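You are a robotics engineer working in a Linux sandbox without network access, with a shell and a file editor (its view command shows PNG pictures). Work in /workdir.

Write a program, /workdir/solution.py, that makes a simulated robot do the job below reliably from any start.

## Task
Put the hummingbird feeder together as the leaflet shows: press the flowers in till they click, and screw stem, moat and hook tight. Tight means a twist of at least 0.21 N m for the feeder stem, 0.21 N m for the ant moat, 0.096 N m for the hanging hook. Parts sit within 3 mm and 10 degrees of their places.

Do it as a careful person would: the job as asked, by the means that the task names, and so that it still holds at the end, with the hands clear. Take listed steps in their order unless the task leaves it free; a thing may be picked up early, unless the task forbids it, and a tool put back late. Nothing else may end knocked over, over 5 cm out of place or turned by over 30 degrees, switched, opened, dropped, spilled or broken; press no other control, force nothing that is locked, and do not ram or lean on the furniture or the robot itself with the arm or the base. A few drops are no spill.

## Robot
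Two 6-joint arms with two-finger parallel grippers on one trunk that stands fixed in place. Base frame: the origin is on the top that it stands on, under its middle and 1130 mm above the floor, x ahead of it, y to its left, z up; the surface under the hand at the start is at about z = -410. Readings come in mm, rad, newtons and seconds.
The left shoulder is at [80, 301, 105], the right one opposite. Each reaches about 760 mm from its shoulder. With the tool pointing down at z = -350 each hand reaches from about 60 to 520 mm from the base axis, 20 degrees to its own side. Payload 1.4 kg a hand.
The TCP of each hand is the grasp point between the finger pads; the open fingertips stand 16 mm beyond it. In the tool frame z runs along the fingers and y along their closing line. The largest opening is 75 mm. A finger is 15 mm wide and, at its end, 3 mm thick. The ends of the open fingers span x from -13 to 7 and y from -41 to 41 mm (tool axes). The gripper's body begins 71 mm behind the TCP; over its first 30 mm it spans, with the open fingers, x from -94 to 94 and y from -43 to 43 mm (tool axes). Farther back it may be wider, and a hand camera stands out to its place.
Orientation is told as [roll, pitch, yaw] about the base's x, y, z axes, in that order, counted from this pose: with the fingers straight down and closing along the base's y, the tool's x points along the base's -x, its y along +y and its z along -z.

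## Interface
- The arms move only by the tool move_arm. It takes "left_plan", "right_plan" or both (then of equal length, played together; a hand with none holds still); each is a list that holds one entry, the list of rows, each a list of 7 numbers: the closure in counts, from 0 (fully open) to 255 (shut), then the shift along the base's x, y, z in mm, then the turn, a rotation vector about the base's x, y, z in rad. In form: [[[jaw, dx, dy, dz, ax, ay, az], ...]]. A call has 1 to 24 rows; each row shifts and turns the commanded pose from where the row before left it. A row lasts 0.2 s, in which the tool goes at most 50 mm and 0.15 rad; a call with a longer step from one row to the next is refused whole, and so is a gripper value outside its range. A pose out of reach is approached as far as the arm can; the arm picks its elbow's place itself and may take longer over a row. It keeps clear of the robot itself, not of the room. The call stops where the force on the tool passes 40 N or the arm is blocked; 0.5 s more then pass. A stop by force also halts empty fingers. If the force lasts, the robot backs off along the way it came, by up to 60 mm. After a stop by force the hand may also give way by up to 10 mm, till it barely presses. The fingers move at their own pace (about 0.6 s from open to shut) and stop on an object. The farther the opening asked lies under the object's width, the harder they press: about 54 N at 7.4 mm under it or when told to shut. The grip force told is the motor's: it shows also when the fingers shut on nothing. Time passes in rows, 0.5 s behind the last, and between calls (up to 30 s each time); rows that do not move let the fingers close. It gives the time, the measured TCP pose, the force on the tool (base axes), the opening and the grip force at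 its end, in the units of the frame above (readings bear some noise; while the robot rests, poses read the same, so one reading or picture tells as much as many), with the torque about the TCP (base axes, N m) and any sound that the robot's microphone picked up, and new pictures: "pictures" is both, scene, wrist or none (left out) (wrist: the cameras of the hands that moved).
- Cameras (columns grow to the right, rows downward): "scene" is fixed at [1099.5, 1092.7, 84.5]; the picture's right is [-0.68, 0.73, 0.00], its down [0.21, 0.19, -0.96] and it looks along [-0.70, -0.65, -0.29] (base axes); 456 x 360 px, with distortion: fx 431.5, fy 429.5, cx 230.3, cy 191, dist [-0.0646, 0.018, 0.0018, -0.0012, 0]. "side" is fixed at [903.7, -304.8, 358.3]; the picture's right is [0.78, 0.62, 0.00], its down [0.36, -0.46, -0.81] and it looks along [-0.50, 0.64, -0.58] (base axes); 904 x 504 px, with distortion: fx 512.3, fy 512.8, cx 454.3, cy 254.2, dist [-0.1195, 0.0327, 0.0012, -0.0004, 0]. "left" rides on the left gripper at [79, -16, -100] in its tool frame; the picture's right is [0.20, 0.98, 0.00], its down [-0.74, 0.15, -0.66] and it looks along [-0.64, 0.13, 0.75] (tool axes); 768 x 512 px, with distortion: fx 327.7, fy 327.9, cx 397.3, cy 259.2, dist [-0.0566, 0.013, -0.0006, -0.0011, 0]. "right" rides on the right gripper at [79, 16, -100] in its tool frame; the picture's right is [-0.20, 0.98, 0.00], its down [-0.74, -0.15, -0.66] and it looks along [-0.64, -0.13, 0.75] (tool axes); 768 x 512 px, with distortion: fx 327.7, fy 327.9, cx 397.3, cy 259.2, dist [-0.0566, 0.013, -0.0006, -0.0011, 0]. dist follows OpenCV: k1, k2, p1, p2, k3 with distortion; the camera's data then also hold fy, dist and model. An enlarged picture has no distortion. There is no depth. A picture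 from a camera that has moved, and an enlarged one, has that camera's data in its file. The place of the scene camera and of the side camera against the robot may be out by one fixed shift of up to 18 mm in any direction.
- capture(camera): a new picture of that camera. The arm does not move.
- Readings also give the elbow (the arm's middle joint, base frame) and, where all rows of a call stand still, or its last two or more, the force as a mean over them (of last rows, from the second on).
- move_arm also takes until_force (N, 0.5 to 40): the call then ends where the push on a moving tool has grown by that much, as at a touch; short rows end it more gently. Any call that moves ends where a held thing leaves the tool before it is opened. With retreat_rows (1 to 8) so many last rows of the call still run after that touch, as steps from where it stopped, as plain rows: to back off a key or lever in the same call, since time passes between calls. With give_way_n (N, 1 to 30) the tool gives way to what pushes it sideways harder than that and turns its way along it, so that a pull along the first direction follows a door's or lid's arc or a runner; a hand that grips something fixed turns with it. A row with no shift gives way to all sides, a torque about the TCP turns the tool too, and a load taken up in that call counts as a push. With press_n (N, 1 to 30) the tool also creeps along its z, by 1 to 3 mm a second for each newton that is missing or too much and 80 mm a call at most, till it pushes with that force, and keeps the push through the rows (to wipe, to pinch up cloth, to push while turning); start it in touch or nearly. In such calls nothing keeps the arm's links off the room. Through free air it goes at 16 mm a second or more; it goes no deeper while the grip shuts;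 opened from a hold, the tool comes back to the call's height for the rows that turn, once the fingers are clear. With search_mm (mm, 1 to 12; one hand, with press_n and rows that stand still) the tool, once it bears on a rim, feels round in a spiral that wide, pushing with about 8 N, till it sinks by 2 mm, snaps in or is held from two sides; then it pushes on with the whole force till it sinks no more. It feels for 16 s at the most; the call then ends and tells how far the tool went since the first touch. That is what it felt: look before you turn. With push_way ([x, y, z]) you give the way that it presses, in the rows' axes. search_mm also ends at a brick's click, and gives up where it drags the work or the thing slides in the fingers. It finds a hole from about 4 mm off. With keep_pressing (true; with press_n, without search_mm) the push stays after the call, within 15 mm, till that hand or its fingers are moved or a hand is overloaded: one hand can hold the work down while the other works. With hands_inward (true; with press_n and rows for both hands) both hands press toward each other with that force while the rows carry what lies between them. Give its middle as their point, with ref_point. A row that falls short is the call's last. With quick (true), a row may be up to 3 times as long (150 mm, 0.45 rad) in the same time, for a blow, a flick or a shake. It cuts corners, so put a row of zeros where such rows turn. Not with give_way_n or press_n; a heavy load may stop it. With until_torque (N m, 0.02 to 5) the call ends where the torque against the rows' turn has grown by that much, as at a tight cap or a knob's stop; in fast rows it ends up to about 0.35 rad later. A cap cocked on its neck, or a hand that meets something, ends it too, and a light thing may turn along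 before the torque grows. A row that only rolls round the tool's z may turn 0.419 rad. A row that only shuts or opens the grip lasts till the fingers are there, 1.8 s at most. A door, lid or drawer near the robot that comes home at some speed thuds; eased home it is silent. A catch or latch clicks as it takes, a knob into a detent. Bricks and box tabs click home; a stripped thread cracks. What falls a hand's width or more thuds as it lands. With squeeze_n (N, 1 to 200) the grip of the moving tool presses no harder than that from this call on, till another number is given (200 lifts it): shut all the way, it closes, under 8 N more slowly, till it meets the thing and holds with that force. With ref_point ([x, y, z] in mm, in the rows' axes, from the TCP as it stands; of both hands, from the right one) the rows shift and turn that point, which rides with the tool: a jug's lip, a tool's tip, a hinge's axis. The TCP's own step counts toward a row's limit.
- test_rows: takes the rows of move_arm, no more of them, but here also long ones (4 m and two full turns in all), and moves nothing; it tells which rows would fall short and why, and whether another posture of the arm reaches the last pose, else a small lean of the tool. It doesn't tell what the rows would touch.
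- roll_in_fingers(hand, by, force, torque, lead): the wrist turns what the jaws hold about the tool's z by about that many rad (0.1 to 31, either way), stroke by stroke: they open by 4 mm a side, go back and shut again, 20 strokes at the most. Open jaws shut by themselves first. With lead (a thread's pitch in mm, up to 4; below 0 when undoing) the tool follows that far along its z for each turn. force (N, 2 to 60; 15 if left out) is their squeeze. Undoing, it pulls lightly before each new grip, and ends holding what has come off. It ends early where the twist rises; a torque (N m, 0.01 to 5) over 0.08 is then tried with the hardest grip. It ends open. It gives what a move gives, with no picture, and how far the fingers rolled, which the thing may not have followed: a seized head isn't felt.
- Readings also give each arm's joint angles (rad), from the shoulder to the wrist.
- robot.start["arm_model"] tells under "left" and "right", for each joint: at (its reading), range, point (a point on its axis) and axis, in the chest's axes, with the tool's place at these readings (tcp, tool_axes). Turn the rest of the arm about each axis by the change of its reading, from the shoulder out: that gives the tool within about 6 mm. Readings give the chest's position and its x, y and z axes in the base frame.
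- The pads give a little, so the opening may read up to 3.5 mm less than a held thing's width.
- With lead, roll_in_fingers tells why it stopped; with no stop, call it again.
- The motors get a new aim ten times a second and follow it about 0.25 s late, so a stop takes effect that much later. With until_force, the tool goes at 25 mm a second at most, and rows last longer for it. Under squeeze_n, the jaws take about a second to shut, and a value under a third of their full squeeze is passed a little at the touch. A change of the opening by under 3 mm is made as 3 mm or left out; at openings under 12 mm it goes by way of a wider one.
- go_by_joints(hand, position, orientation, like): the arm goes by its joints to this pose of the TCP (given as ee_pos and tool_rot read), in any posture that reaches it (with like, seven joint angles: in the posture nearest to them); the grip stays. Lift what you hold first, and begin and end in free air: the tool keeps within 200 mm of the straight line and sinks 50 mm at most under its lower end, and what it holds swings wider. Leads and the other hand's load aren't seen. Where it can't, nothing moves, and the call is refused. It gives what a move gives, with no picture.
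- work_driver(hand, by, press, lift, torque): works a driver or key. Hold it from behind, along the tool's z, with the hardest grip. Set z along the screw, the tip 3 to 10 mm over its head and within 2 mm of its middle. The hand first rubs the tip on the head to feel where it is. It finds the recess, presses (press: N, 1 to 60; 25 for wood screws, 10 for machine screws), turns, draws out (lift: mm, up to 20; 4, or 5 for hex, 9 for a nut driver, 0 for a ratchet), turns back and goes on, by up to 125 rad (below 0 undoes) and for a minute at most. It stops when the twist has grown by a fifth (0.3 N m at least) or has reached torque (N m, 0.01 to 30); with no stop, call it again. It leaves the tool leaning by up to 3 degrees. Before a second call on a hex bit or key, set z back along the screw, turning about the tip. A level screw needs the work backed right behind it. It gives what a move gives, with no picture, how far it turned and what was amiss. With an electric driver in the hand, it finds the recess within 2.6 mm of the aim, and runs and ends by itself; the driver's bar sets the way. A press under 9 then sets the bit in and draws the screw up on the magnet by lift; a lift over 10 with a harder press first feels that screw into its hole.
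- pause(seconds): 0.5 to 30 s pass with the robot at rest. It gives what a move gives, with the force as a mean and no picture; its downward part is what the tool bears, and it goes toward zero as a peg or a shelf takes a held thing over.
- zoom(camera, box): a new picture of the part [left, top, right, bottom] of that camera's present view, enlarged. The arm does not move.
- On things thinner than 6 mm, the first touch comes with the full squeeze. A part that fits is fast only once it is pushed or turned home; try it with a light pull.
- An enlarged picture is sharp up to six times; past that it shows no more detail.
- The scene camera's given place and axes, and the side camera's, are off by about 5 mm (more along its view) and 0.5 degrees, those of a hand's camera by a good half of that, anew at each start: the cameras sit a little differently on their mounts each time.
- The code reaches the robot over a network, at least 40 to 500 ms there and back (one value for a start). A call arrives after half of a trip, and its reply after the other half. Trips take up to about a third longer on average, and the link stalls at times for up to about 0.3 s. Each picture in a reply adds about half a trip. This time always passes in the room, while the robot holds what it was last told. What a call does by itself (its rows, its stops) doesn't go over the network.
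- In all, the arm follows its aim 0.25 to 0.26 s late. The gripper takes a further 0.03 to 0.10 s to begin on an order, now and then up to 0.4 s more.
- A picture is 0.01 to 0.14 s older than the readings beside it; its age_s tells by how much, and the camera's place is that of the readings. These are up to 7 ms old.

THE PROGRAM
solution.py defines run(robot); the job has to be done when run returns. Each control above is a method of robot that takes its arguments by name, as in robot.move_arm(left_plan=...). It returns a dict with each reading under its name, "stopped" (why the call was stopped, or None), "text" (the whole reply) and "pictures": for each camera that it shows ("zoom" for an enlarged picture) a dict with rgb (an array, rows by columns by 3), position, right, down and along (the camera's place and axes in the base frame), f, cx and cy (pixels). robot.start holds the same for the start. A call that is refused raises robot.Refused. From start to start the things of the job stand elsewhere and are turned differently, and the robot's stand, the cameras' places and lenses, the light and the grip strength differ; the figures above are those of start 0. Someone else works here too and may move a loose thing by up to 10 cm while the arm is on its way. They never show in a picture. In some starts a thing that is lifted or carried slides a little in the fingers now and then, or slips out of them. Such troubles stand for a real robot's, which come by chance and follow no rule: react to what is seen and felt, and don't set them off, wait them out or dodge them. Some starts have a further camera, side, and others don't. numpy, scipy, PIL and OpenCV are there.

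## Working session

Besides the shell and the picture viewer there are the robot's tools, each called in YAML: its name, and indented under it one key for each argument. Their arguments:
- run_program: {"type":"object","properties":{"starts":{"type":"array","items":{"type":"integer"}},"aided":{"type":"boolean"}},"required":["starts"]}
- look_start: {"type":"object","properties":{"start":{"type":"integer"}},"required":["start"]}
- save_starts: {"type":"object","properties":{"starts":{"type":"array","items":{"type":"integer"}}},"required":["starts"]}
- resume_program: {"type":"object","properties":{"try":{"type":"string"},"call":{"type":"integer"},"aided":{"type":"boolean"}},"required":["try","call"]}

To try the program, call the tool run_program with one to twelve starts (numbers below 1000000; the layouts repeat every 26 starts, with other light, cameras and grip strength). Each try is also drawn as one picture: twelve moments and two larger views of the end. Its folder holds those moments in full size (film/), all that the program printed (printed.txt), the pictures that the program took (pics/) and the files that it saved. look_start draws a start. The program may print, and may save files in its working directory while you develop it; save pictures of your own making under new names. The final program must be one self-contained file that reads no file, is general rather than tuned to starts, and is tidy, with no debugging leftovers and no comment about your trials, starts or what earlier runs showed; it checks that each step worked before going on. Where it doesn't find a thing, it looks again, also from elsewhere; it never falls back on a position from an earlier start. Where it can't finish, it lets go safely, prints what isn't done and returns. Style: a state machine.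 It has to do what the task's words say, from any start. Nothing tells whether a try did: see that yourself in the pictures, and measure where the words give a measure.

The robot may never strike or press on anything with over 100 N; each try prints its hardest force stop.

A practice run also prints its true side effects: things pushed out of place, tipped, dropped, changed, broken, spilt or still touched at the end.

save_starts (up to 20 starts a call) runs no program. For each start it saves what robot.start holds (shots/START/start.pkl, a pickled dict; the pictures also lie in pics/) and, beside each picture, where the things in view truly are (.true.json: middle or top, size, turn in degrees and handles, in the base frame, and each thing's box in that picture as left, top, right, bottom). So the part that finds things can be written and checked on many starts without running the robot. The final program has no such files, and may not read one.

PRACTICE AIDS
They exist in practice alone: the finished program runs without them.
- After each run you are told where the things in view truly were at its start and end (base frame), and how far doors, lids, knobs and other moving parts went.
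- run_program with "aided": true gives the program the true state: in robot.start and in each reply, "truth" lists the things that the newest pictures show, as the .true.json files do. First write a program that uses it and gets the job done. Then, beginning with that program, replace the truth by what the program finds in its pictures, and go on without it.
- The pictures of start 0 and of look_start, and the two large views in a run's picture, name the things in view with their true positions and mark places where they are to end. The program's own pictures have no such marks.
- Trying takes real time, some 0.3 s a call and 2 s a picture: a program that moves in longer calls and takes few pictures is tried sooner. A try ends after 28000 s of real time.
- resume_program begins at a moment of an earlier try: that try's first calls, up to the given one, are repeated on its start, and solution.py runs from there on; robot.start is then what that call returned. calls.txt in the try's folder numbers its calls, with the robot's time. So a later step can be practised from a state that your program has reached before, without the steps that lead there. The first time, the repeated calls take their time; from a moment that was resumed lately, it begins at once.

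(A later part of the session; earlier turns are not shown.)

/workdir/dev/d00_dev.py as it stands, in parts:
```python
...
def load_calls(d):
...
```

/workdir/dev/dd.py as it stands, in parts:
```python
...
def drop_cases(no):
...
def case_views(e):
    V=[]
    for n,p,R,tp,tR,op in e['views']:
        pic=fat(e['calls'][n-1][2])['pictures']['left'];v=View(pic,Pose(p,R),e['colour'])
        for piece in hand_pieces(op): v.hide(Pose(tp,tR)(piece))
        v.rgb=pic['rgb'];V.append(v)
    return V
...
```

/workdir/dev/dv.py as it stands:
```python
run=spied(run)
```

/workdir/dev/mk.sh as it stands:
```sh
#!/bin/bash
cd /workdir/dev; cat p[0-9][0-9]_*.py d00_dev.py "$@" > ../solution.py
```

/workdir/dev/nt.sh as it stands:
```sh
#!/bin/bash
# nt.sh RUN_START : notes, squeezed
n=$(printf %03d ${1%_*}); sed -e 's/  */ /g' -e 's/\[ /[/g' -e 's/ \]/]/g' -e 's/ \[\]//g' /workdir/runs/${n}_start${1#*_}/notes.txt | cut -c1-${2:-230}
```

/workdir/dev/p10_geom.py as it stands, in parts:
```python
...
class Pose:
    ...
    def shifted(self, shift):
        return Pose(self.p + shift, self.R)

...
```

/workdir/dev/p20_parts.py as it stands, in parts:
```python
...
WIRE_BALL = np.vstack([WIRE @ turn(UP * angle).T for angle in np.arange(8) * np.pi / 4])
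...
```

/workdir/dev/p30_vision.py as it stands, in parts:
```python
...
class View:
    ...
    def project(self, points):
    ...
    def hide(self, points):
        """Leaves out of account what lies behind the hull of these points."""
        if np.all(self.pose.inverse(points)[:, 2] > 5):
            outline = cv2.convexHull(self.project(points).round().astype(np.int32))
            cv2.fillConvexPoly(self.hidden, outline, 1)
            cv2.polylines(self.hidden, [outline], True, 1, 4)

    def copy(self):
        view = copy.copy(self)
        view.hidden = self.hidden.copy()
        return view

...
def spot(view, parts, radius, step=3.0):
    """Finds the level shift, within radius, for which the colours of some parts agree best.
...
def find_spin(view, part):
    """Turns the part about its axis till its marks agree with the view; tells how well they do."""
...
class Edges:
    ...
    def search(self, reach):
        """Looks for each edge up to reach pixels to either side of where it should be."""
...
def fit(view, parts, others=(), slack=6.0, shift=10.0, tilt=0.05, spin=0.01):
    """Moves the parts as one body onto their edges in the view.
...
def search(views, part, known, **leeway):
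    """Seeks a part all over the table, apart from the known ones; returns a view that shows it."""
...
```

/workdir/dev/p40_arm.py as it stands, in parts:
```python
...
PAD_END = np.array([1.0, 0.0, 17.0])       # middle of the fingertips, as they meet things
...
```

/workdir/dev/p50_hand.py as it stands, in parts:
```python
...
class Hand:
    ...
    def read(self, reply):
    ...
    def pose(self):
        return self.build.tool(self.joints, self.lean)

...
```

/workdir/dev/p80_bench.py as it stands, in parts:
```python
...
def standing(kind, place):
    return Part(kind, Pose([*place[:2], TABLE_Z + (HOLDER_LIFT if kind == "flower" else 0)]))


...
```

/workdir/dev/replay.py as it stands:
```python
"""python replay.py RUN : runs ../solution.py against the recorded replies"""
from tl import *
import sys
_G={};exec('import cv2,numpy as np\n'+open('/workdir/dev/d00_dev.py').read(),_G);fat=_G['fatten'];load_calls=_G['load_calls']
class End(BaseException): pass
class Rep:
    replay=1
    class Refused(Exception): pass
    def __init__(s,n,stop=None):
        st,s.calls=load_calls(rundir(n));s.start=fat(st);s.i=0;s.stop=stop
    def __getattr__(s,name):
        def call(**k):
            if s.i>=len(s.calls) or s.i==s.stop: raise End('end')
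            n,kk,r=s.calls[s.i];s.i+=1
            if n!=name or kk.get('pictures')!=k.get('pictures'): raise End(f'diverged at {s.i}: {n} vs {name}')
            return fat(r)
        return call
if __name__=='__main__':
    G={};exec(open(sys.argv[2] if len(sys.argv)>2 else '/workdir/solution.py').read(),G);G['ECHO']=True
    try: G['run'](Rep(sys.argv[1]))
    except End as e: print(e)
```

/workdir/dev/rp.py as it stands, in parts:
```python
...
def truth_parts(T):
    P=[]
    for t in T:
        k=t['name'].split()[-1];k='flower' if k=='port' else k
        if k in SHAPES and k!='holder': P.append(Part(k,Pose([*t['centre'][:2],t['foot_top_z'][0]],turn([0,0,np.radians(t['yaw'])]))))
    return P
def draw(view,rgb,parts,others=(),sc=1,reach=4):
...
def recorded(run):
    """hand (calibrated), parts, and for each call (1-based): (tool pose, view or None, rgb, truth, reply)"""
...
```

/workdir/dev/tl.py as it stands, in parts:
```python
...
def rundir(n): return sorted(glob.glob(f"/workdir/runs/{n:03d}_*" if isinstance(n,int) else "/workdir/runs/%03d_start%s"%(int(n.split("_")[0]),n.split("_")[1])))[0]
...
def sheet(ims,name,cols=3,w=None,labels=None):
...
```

```bash
cd /workdir/dev; ./mk.sh dv.py; for a in "23_15 162" "23_24 151" "23_20 712" "24_111 135"; do set -- $a; echo "--- $a"; ./nt.sh $1 200 | awk -v n=$2 -F'[][]' '$2>=n-8 && $2<=n+32' | grep -v ' down ' | head -16; done
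```

```text
--- 23_15 162
[158] == CHOOSE None
[158] == APPROACH flower
[162] SETBACK the flower is not where it was
[162] == RECOVER flower
[166] == CHOOSE flower
[166] == APPROACH flower
[170] look 80 [-1.05 -0.28 -0.02] 12.72 yaw 39.47 tilt 15.00 T(431 502 z5 y84 t0)
[172] look 25 [-0.39 -0.92 0.11] 12.71 yaw 38.78 tilt 15.00 T(431 502 z5 y84 t0)
[172] == GRASP flower
[175] at grasp [0.93 0.19 0.02] T(431 502 z5 y84 t0)
[176] closed 23.10 T(431 502 z5 y83 t0)
[178] held 3 0.89 [-0.24 -0.77 -0.] [0.1 0.08] T(428 501 z46 y83 t1) [425.42 496.46 46.77]
[178] == CARRY flower
[181] held 3 0.90 [0.02 0.03 -0.] [0.06 -0.05] T(379 323 z82 y20 t1) [375.16 317.43 83.2]
[181] feeder 0 False 3 0.88 474 [-1. -2.14 0.02] -0.10 T(340 327 z0 y108 t0)
[181] == INSERT flower
--- 23_24 151
[144] == CHECK cover
[145] feeder 0 False 3 0.83 540 [0.51 -0.92 0.02] 0.14 T(332 302 z0 y93 t0)
[145] check 0.85 [-0.14 0.1 0.03] [-1.09 0.05] 0.62 T(332 303 z28 y70 t0) T(332 302 z0 y93 t0)
[145] == CHOOSE None
[145] == APPROACH flower
[149] look 80 [0.28 -0.46 -0.03] 6.90 yaw -2.08 tilt 20.00 T(411 464 z5 y78 t0)
[151] SETBACK the flower is not where it was
[151] == RECOVER flower
[155] == CHOOSE flower
[155] == APPROACH flower
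[159] look 80 [0.12 1.12 -0.05] 6.28 yaw 32.76 tilt 15.00 T(419 499 z5 y78 t0)
[161] look 25 [-0.3 -1.41 -0.06] 6.28 yaw 32.29 tilt 15.00 T(419 499 z5 y78 t0)
[161] == GRASP flower
[163] at grasp [0.82 -0.35 0.57] T(419 499 z5 y78 t0)
[164] closed 23.80 T(419 500 z5 y77 t0)
[166] held 3 0.95 [-0.15 -0.74 -0.] [0.06 -0.04] T(418 499 z46 y77 t1) [419.28 491.46 46.6]
--- 23_20 712
[704] feeder 0 False 12 0.94 606 [0.82 -3.51 0.] -6.07 T(347 321 z0 y100 t0)
[704] check 0.92 [0.14 0.11 0.01] [-0.86 0.7] 0.87 T(347 321 z139 y132 t0) T(347 321 z0 y100 t0)
[704] == CHOOSE None
[704] == APPROACH hook
[710] look 80 [0.63 2.38 -0.02] 69.95 yaw 52.78 tilt 10.00 T(467 371 z0 y66 t0)
[712] SETBACK the hook is not where it was
[712] == RECOVER hook
[716] == CHOOSE hook
[716] == SEEK hook
[727] == CHOOSE hook
[727] == APPROACH hook
[733] look 80 [-0.64 -1.13 -0.06] 65.34 yaw -57.84 tilt 10.00 T(467 371 z0 y66 t0)
[738] look 25 [0.92 1.04 -0.08] -110.65 yaw 55.83 tilt 10.00 T(467 371 z0 y66 t0)
[738] == GRASP hook
[742] at grasp [0.24 0.36 0.23] T(467 371 z0 y66 t0)
[743] closed 3.00 T(467 371 z0 y65 t0)
--- 24_111 135
[128] DROP stem 0 [483.22 255.96 -369.75] 3 T(428 261 z-16 y73 t65)
[133] look 80 [0.01 6.53 -0.03] 92.16 yaw 82.41 tilt 10.00 T(495 336 z0 y87 t0)
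[135] SETBACK the hook is not where it was
[142] look 80 [-0.22 -2.36 -0.07] -37.14 yaw -3.66 tilt 15.00 T(474 472 z5 y106 t0)
[144] look 25 [-0.23 -0.43 0.03] -37.00 yaw -5.74 tilt 15.00 T(474 472 z5 y106 t0)
[147] at grasp [-0.05 0.43 0.12] T(474 472 z5 y106 t0)
[148] closed 23.80 T(475 471 z5 y106 t0)
[150] held 3 0.94 [-0.32 -0.16 -0.] [-0.06 -0.37] T(474 471 z45 y106 t0) [472.43 470.37 44.77]
[164] DROP flower 15 [472.43 470.37 -365.23] 3 T(473 471 z5 y110 t0)
```

```bash
cd /workdir/dev; ./nt.sh 23_21 200 | awk -v n=253 -F'[][]' '$2>=n-90 && $2<=n+32' | grep -v ' down ' | head -90
```

```text
[163] lower (0, 0) 26.00 [-0.65 0.19 31.13] T(385 348 z30 y25 t1) 
[163] == PRESS flower
[165] press 10 [-1.93 -1.78 30.8] T(384 348 z30 y25 t1) 
[166] press 15 [-3.05 -1.43 30.25] T(384 348 z30 y25 t1) 
[167] press 20 [-4.15 -2.69 29.72] T(384 348 z30 y25 t1) 
[168] press 25 [-6.49 -2.86 29.01] T(384 347 z30 y25 t1) 
[169] ! ['heard: snap']
[169] press 30 [-8.69 -3.56 27.56] T(384 348 z29 y25 t1) heard: snap
[170] == RELEASE flower
[173] == CHECK flower
[174] feeder 0 False 4 0.87 648 [1.33 -1.12 0.02] -0.45 T(345 356 z0 y64 t0)
[174] check 0.96 [0.05 0.14 0.] [0.07 -0.65] 0.80 T(384 348 z29 y25 t0) T(345 356 z0 y64 t0)
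[174] == CHOOSE None
[174] == APPROACH flower
[178] look 80 [-1.12 -1.16 -0.1] -0.51 yaw -6.30 tilt 20.00 T(461 536 z5 y72 t0)
[180] look 25 [-0.71 -0.51 0.08] -0.52 yaw -12.60 tilt 20.00 T(461 536 z5 y72 t0)
[180] == GRASP flower
[182] at grasp [1.92 0.84 0.54] T(461 536 z5 y72 t0)
[183] closed 23.20 T(461 536 z5 y73 t0)
[185] held 3 0.86 [-0.06 -0.27 -0.] [-0.06 0.02] T(460 535 z46 y72 t1) [455.03 526.67 45.91]
[185] == CARRY flower
[188] held 3 0.87 [0.04 0.04 -0.] [0.05 -0.13] T(375 384 z83 y69 t0) [369.37 376.56 83.16]
[188] feeder 0 False 4 0.80 600 [-1.16 0.69 0.01] 0.16 T(345 356 z0 y64 t0)
[188] == INSERT flower
[190] held 3 0.78 [-0.09 -0.07 -0.] [-0.1 0.33] T(374 385 z46 y69 t0) [367.46 377.65 46.45]
[190] held 12 0.83 [1.07 0.48 -0.93] [0.16 0.53] T(374 385 z46 y69 t0) [368.63 378.2 45.51]
[190] feeder 0 False 4 0.67 495 [-0.39 0.68 0.03] 0.21 T(345 356 z0 y64 t0)
[191] feeder 0 True 4 0.78 120 [0.14 0.38 -0.] 0.06 T(345 356 z0 y64 t0)
[194] lower (0, 0) 36.00 [-0.11 -0.02 39.15] T(374 387 z38 y69 t0) 
[197] held 3 0.80 [1.77 0.43 0.] [0.05 -0.16] T(373 387 z47 y69 t0) [368.17 380.31 46.9]
[197] feeder 0 False 4 0.65 463 [0.75 -0.88 0.03] 0.46 T(345 356 z0 y64 t0)
[198] feeder 0 True 4 0.74 111 [-0.08 0.91 0.01] -0.07 T(345 356 z0 y64 t0)
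[203] lower (0, 0) 36.00 [0.01 0.26 37.89] T(373 387 z38 y70 t0) 
[204] lower (0, 0) 32.67 [0.54 -0.11 37.45] T(373 387 z38 y70 t0) 
[207] held 3 0.80 [0.03 -0.44 -0.] [0.06 -0.07] T(373 386 z48 y70 t0) [367.82 378.89 47.7]
[207] held 12 0.85 [1.93 0.32 -1.14] [0.72 -1.54] T(373 386 z48 y70 t0) [369.71 379.65 46.56]
[207] feeder 0 False 4 0.67 492 [0.05 -0.38 0.03] 0.05 T(345 357 z0 y64 t0)
[208] feeder 0 True 4 0.78 120 [-0.04 0.77 0.02] -0.10 T(345 357 z0 y64 t0)
[210] lower (1.3, 0) 36.00 [1.16 -0. 38.72] T(374 387 z39 y69 t0) 
[213] held 3 0.87 [1.21 -0.19 0.] [0.05 -0.04] T(371 386 z48 y69 t0) [366.51 379.06 47.3]
[213] feeder 0 False 4 0.68 499 [0.21 -0.8 0.02] 0.10 T(345 357 z0 y64 t0)
[214] feeder 0 True 4 0.75 120 [0.03 0.86 0.02] -0.13 T(345 357 z0 y64 t0)
[219] lower (-1.3, 0) 36.00 [-1.49 0.08 38.53] T(371 386 z39 y69 t0) 
[222] held 3 0.84 [0.99 0.14 0.] [0.12 -0.29] T(373 386 z49 y69 t0) [368.84 379.91 47.73]
[222] feeder 0 False 4 0.69 504 [0.23 -0.68 0.02] 0.05 T(345 357 z0 y64 t0)
[223] feeder 0 True 4 0.76 123 [0.04 0.76 0.02] -0.06 T(345 357 z0 y64 t0)
[228] lower (0, 1.3) 36.00 [0.69 1.35 37.47] T(373 388 z38 y69 t0) 
[229] lower (0, 1.3) 32.67 [0.78 1.43 37.04] T(373 387 z38 y69 t0) 
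[232] held 3 0.83 [-0.53 -0.62 -0.] [-0.07 0.09] T(373 388 z47 y69 t0) [367.14 380.16 46.71]
[232] feeder 0 False 4 0.67 486 [0.03 -1.36 0.02] 0.01 T(346 357 z0 y63 t0)
[233] feeder 0 True 4 0.74 111 [0.01 0.8 0.01] -0.10 T(346 357 z0 y63 t0)
[238] lower (0, -1.3) 36.00 [0.83 -0.54 37.68] T(374 386 z38 y69 t0) 
[239] lower (0, -1.3) 32.67 [0.6 -0.45 37.3] T(374 386 z38 y69 t0) 
[242] held 3 0.86 [0.22 -0.05 -0.] [0.05 0.04] T(373 385 z47 y69 t0) [367.04 377.9 47.19]
[242] feeder 0 False 4 0.68 501 [0.62 0.17 0.03] 0.12 T(346 357 z0 y63 t0)
[243] feeder 0 True 4 0.77 120 [-0.04 0.76 0.02] -0.10 T(346 357 z0 y63 t0)
[245] lower (2.5, 0.6) 36.00 [1.88 1.31 39.05] T(376 388 z39 y69 t0) 
[248] held 3 0.84 [1.53 0.6 0.] [0.14 -0.15] T(374 387 z48 y69 t0) [369.04 380.28 47.65]
[248] feeder 0 False 4 0.67 483 [0.35 -1.2 0.02] -0.04 T(346 357 z0 y63 t0)
[249] feeder 0 True 4 0.75 120 [0.17 0.77 0.02] -0.04 T(346 357 z0 y63 t0)
[251] lower (-2.5, -0.6) 36.00 [-2.39 -0.89 38.21] T(371 385 z39 y69 t0) 
[252] lower (-2.5, -0.6) 32.67 [-2.44 -0.78 38.06] T(371 385 z39 y69 t0) 
[253] SETBACK the flower does not go in
[253] == RECOVER flower
[255] == CARRY flower
[257] held 3 0.93 [0.66 0.34 0.] [0.13 -0.32] T(375 384 z85 y85 t1) [370.03 378.55 83.78]
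[257] feeder 0 False 4 0.71 531 [0.48 0.75 0.] -0.18 T(346 357 z0 y63 t0)
[257] == INSERT flower
[259] held 3 0.89 [-0.05 -0.08 -0.] [-0.02 -0.06] T(374 385 z49 y85 t1) [368.9 379.84 48.02]
[259] feeder 0 False 4 0.75 549 [-0.55 -0.09 0.02] 0.26 T(346 357 z0 y63 t0)
[260] feeder 0 True 4 0.73 105 [-0.1 0.47 -0.] -0.04 T(346 357 z0 y63 t0)
[265] lower (0, 0) 36.00 [-0.86 -0.08 38.08] T(372 387 z39 y86 t1) 
[266] lower (0, 0) 32.67 [-0.98 0.21 37.71] T(373 387 z38 y86 t2) 
[269] held 3 0.90 [0.51 0.15 -0.] [0.04 -0.] T(376 387 z48 y86 t1) [371.34 381.47 47.3]
[269] feeder 0 False 4 0.74 537 [0.5 -0.45 0.02] -0.05 T(347 357 z0 y63 t0)
[270] feeder 0 True 4 0.74 102 [-0.11 0.48 0.] -0.02 T(347 357 z0 y63 t0)
[275] lower (0, 0) 36.00 [0.4 0.42 36.57] T(374 387 z37 y86 t1) 
[276] lower (0, 0) 32.67 [0.07 -0.07 33.12] T(373 386 z33 y86 t1) 
[277] lower (0, 0) 29.33 [0.32 0.25 29.54] T(374 387 z30 y86 t1) 
[278] lower (0, 0) 26.00 [0.34 0.32 29.34] T(374 387 z30 y86 t1) 
[278] == PRESS flower
[280] press 10 [-0.69 -0.53 28.66] T(374 387 z30 y86 t2) 
[281] press 15 [-2.86 -1.81 27.97] T(374 386 z30 y86 t2) 
[282] press 20 [-4.67 -3.27 27.18] T(374 386 z30 y86 t2) 
[283] press 25 [-7.76 -3.35 26.4] T(373 386 z29 y86 t2) 
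[284] ! ['heard: snap']
[284] press 30 [-8.74 -4.12 24.77] T(373 386 z29 y86 t1) heard: snap
[285] == RELEASE flower
```

```bash
cd /workdir/dev; cat > t1.py <<'E'
from rp import *
ims=[];L=[]
for run,n in (('23_15',162),('23_24',151),('23_20',712),('24_111',135)):
    st,calls=load_calls(rundir(run))
    r=fat(calls[n-1][2]);ims.append(list(r['pictures'].values())[0]['rgb']);L.append(run)
sheet(ims,'s1',2,768,L)
E
python t1.py
```

```text
(no output)
```

View /workdir/pics/s1.png

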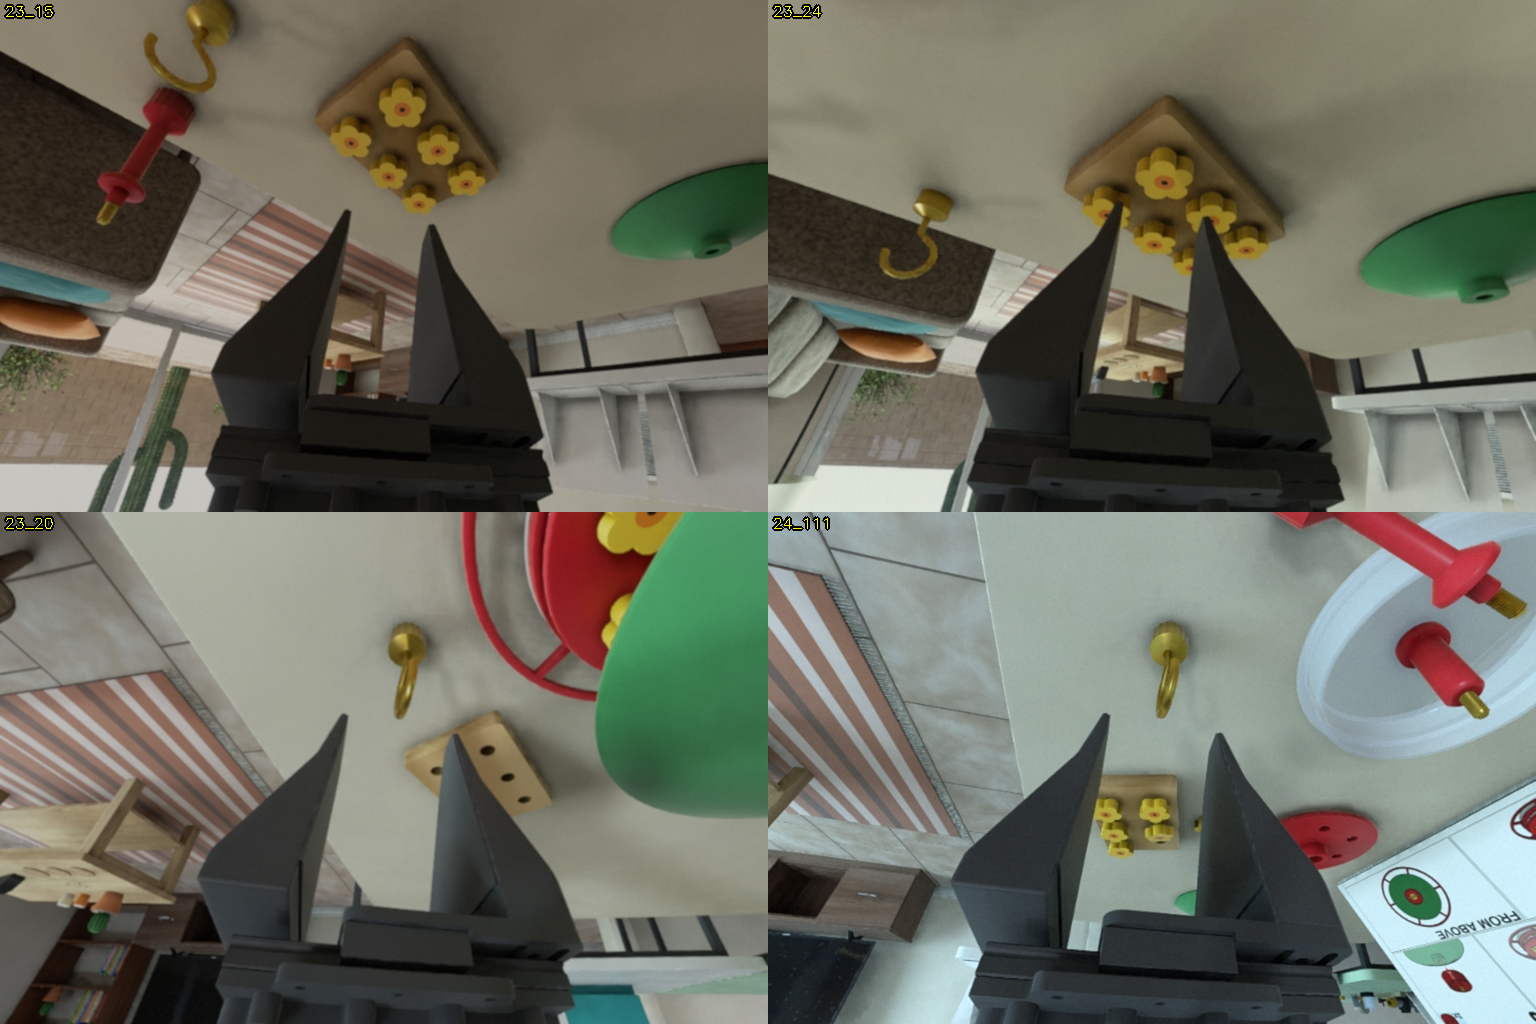

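```bash
cd /workdir/dev; cat > t1.py <<'E'
from rp import *
import rp
ims=[];L=[]
for run,n,kind in (('23_15',162,'flower'),('23_24',151,'flower'),('23_20',712,'hook'),('24_111',135,'hook')):
    H,P,C,get=recorded(run)
    view,rgb,tool=get(n);T=C[n][3]
    parts=[p for p in truth_parts(T) if p.kind==kind]
    parts.sort(key=lambda p:np.linalg.norm(p.pose.p[:2]-tool(PAD_END)[:2]))
    p=standing(kind,parts[0].pose.p)
    sh,sc=spot(view,[p],20);p.pose=p.pose.shifted(sh)
    others=[standing(kind,q.pose.p+sh) for q in parts[1:]]
    print(run,sh,sc)
    v=view.copy()
    if kind=='hook': v.hide(p.pose(WIRE_BALL))
    for slack in (5,1.5):
        if kind=='flower': find_spin(v,p)
        r=fit(v,[p],others,slack,np.array([8,8,.3]),.008,spin=0.2 if kind=='flower' else 0.01);print(r.share,r.length,p.pose.p)
    im=draw(v,rgb,[p],others,6);u=(view.project(p.middle)*6).astype(int)
    ims.append(im[max(0,u[1]-250):u[1]+250,u[0]-300:u[0]+300]);L.append(run)
sheet(ims,'s1',2,600,L)
E
python t1.py 2>&1 | tail -20
```

```text
[0] survey [1, 2, 4, 4, 3, 4, 3, 3, 5, 5, 5, 5, 7, 5, 3] 12 1.14
[0] survey [1, 2, 4, 5, 5, 5, 3, 3, 5, 5, 6, 5, 7, 5, 3] 12 0.90
23_15 [-3. -3.  0.] 0.8489358933770089
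0.5082872928176796 73.60000000000001 [ 424.58  461.33 -405.  ]
0.46703296703296704 68.0 [ 424.61  461.29 -404.98]
[0] survey [1, 2, 4, 4, 3, 5, 3, 3, 4, 3, 6, 5, 6, 5, 1] 11 1.50
[0] survey [1, 2, 4, 4, 3, 5, 3, 3, 4, 4, 6, 5, 6, 5, 1] 11 0.88
23_24 [ 0. -6.  0.] 0.8458472477799849
0.4656084656084656 70.4 [ 410.92  456.2  -405.03]
0.4656084656084656 70.4 [ 410.93  456.18 -405.06]
[0] survey [1, 2, 4, 4, 3, 4, 2, 3, 5, 4, 6, 5, 6, 4, 2] 12 1.17
[0] survey [1, 2, 4, 4, 3, 5, 3, 3, 5, 5, 6, 5, 6, 4, 2] 12 0.84
23_20 [0. 6. 0.] 0.62
0.35384615384615387 18.400000000000002 [ 470.    376.06 -410.02]
0.36923076923076925 19.200000000000003 [ 470.03  376.   -410.04]
[0] survey [1, 2, 3, 5, 3, 3, 4, 3, 4, 5, 6, 5, 6, 4, 2] 12 1.22
[0] survey [1, 2, 3, 5, 3, 4, 4, 3, 4, 5, 6, 5, 6, 4, 2] 12 0.80
24_111 [0. 6. 0.] 0.6599999999999999
0.8717948717948718 54.400000000000006 [ 495.03  336.13 -409.97]
0.8717948717948718 54.400000000000006 [ 495.04  336.11 -409.93]
```

View /workdir/pics/s1.png

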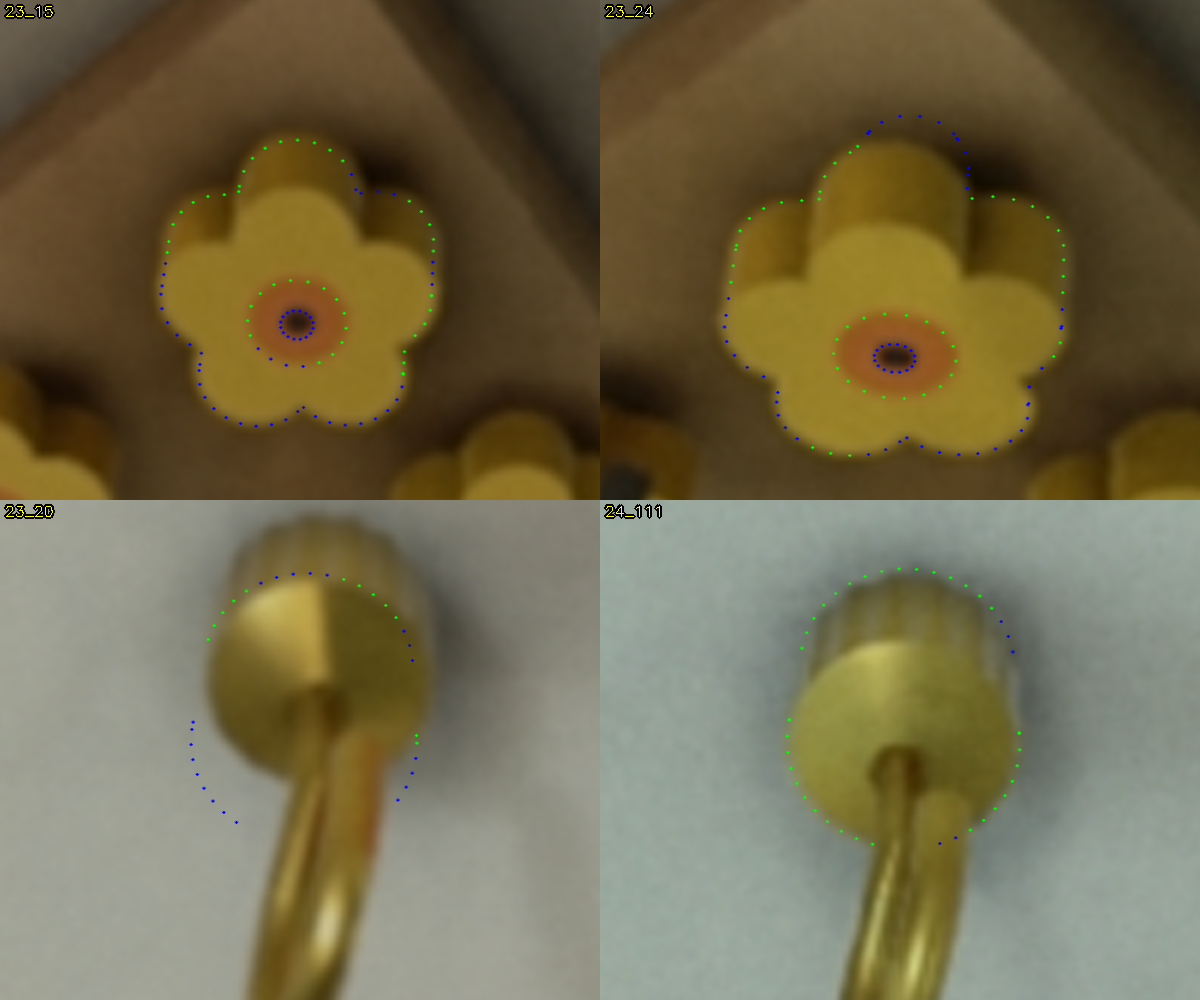

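```bash
cd /workdir/dev; cat > t2.py <<'E'
import re,glob
for k in ('guard','cover','stem','shade','moat','hook'):
    out=[]
    for d in sorted(glob.glob('/workdir/runs/023_*')):
        L=open(d+'/notes.txt').read().split('\n');cur=None;tilt=None;n=0
        for l in L:
            m=re.search(r'== (\w+) (\w+)',l)
            if m: cur=m.group(2);st=m.group(1)
            if cur==k:
                m=re.search(r'look 25.*tilt (\S+)',l)
                if m: tilt=float(m.group(1))
                if 'held 3' in l and st=='INSERT': n+=1
        if tilt is not None: out.append((tilt,n,d[-2:]))
    print(k,' '.join('%d°:%d(%s)'%o for o in sorted(out)))
E
python t2.py; ./nt.sh 23_12 200 | grep -n -A22 'APPROACH moat' | grep -v ' down ' | head -30
cat > t1.py <<'E'
from dd import *
C=drop_cases(24);ims=[];L=[]
pal=np.uint8([[150,150,150],[255,0,0],[0,160,0],[255,255,0],[255,128,0],[160,120,0],[255,255,255],[180,200,255],[0,0,0],[120,70,60]])
for e in C:
    if e['true'] and (e['true']['tilt']>5) and e['kind'] in('flower','hook'):
        v=case_views(e)[len(e['views'])//2];u=np.clip(v.project(np.array(e['true']['centre'])),[60,45],[708,467]).astype(int)
        s=np.s_[u[1]-45:u[1]+45,u[0]-60:u[0]+60]
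        ims.append(np.hstack([v.rgb[s],pal[v.nearest[s]]]));L.append('%s %s t%d'%(e['run'][-3:],e['kind'],e['true']['tilt']))
sheet(ims,'s1',4,440,L)
E
python t1.py
```

```text
guard 0°:1(22) 0°:1(24) 0°:2(14) 10°:1(13) 10°:1(15) 10°:2(18) 10°:3(16) 15°:0(17) 15°:1(12) 15°:1(19) 15°:1(20) 15°:1(21)
cover 0°:1(12) 0°:1(13) 0°:1(14) 0°:1(15) 0°:1(16) 0°:1(18) 0°:1(19) 0°:1(20) 0°:1(21) 0°:1(22) 0°:1(24)
stem 0°:1(12) 0°:1(13) 0°:1(14) 0°:1(15) 0°:1(16) 0°:1(18) 0°:1(21) 0°:1(24) 5°:1(19) 5°:1(20) 10°:1(22)
shade 0°:1(24) 15°:0(15) 15°:1(22) 20°:1(12) 20°:1(14) 20°:1(19) 20°:1(20) 25°:1(18) 25°:1(21) 25°:3(13) 30°:1(16)
moat 0°:1(16) 5°:1(21) 15°:1(22) 15°:1(24) 25°:1(13) 25°:1(20) 25°:2(14) 25°:2(18) 30°:1(19) 35°:1(12)
hook -5°:1(22) 10°:1(13) 10°:1(16) 10°:1(18) 10°:1(19) 10°:1(20) 15°:1(14) 15°:1(21) 15°:1(24)
622:[676] == APPROACH moat
624-[680] look 80 [-1.56 2.35 0.04] -0.01 yaw 0.00 tilt 40.00 T(499 -13 z0 y59 t0)
626-[682] look 25 [0.9 -0.89 -0.32] -0.01 yaw 0.00 tilt 35.00 T(499 -13 z0 y59 t0)
627-[682] == GRASP moat
629-[684] at grasp [0.48 -0.42 -0.27] T(499 -13 z0 y59 t0)
630-[685] closed 46.70 T(499 -12 z0 y59 t0)
631-[687] held 3 0.65 [1.29 -0.68 -0.01] [-0.01 0.19] T(501 -13 z38 y59 t1) [517.13 -17.06 37.84]
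632-[687] held 12 0.82 [3.91 -3.1 -1.58] [-3.13 -0.02] T(501 -13 z38 y59 t1) [519.76 -19.48 36.27]
633-[687] == CARRY moat
635-[690] held 3 0.83 [0.05 0.16 0.01] [0.9 -0.32] T(322 327 z175 y100 t3) [339.82 326.92 170.82]
636-[690] feeder 0 False 11 0.87 345 [-4.89 -1.05 -0.] 2.60 T(321 329 z0 y85 t0)
637-[690] == INSERT moat
639-[692] held 3 0.81 [0.02 0.15 0.01] [0.33 -0.08] T(316 328 z162 y100 t2) [332.75 327.79 158.27]
640-[692] feeder 0 False 11 0.83 303 [0.25 -0.19 -0.] 1.39 T(321 329 z0 y85 t0)
641-[693] feeder 0 True 11 0.59 69 [-0.56 1.09 -0.] -0.00 T(321 329 z0 y85 t0)
643-[695] lower (0, 0) 146.50 [0.18 -0.19 146.76] T(314 328 z151 y100 t2) 
644-[696] lower (0, 0) 142.25 [2.2 0.37 145.2] T(316 328 z149 y100 t2) 
```

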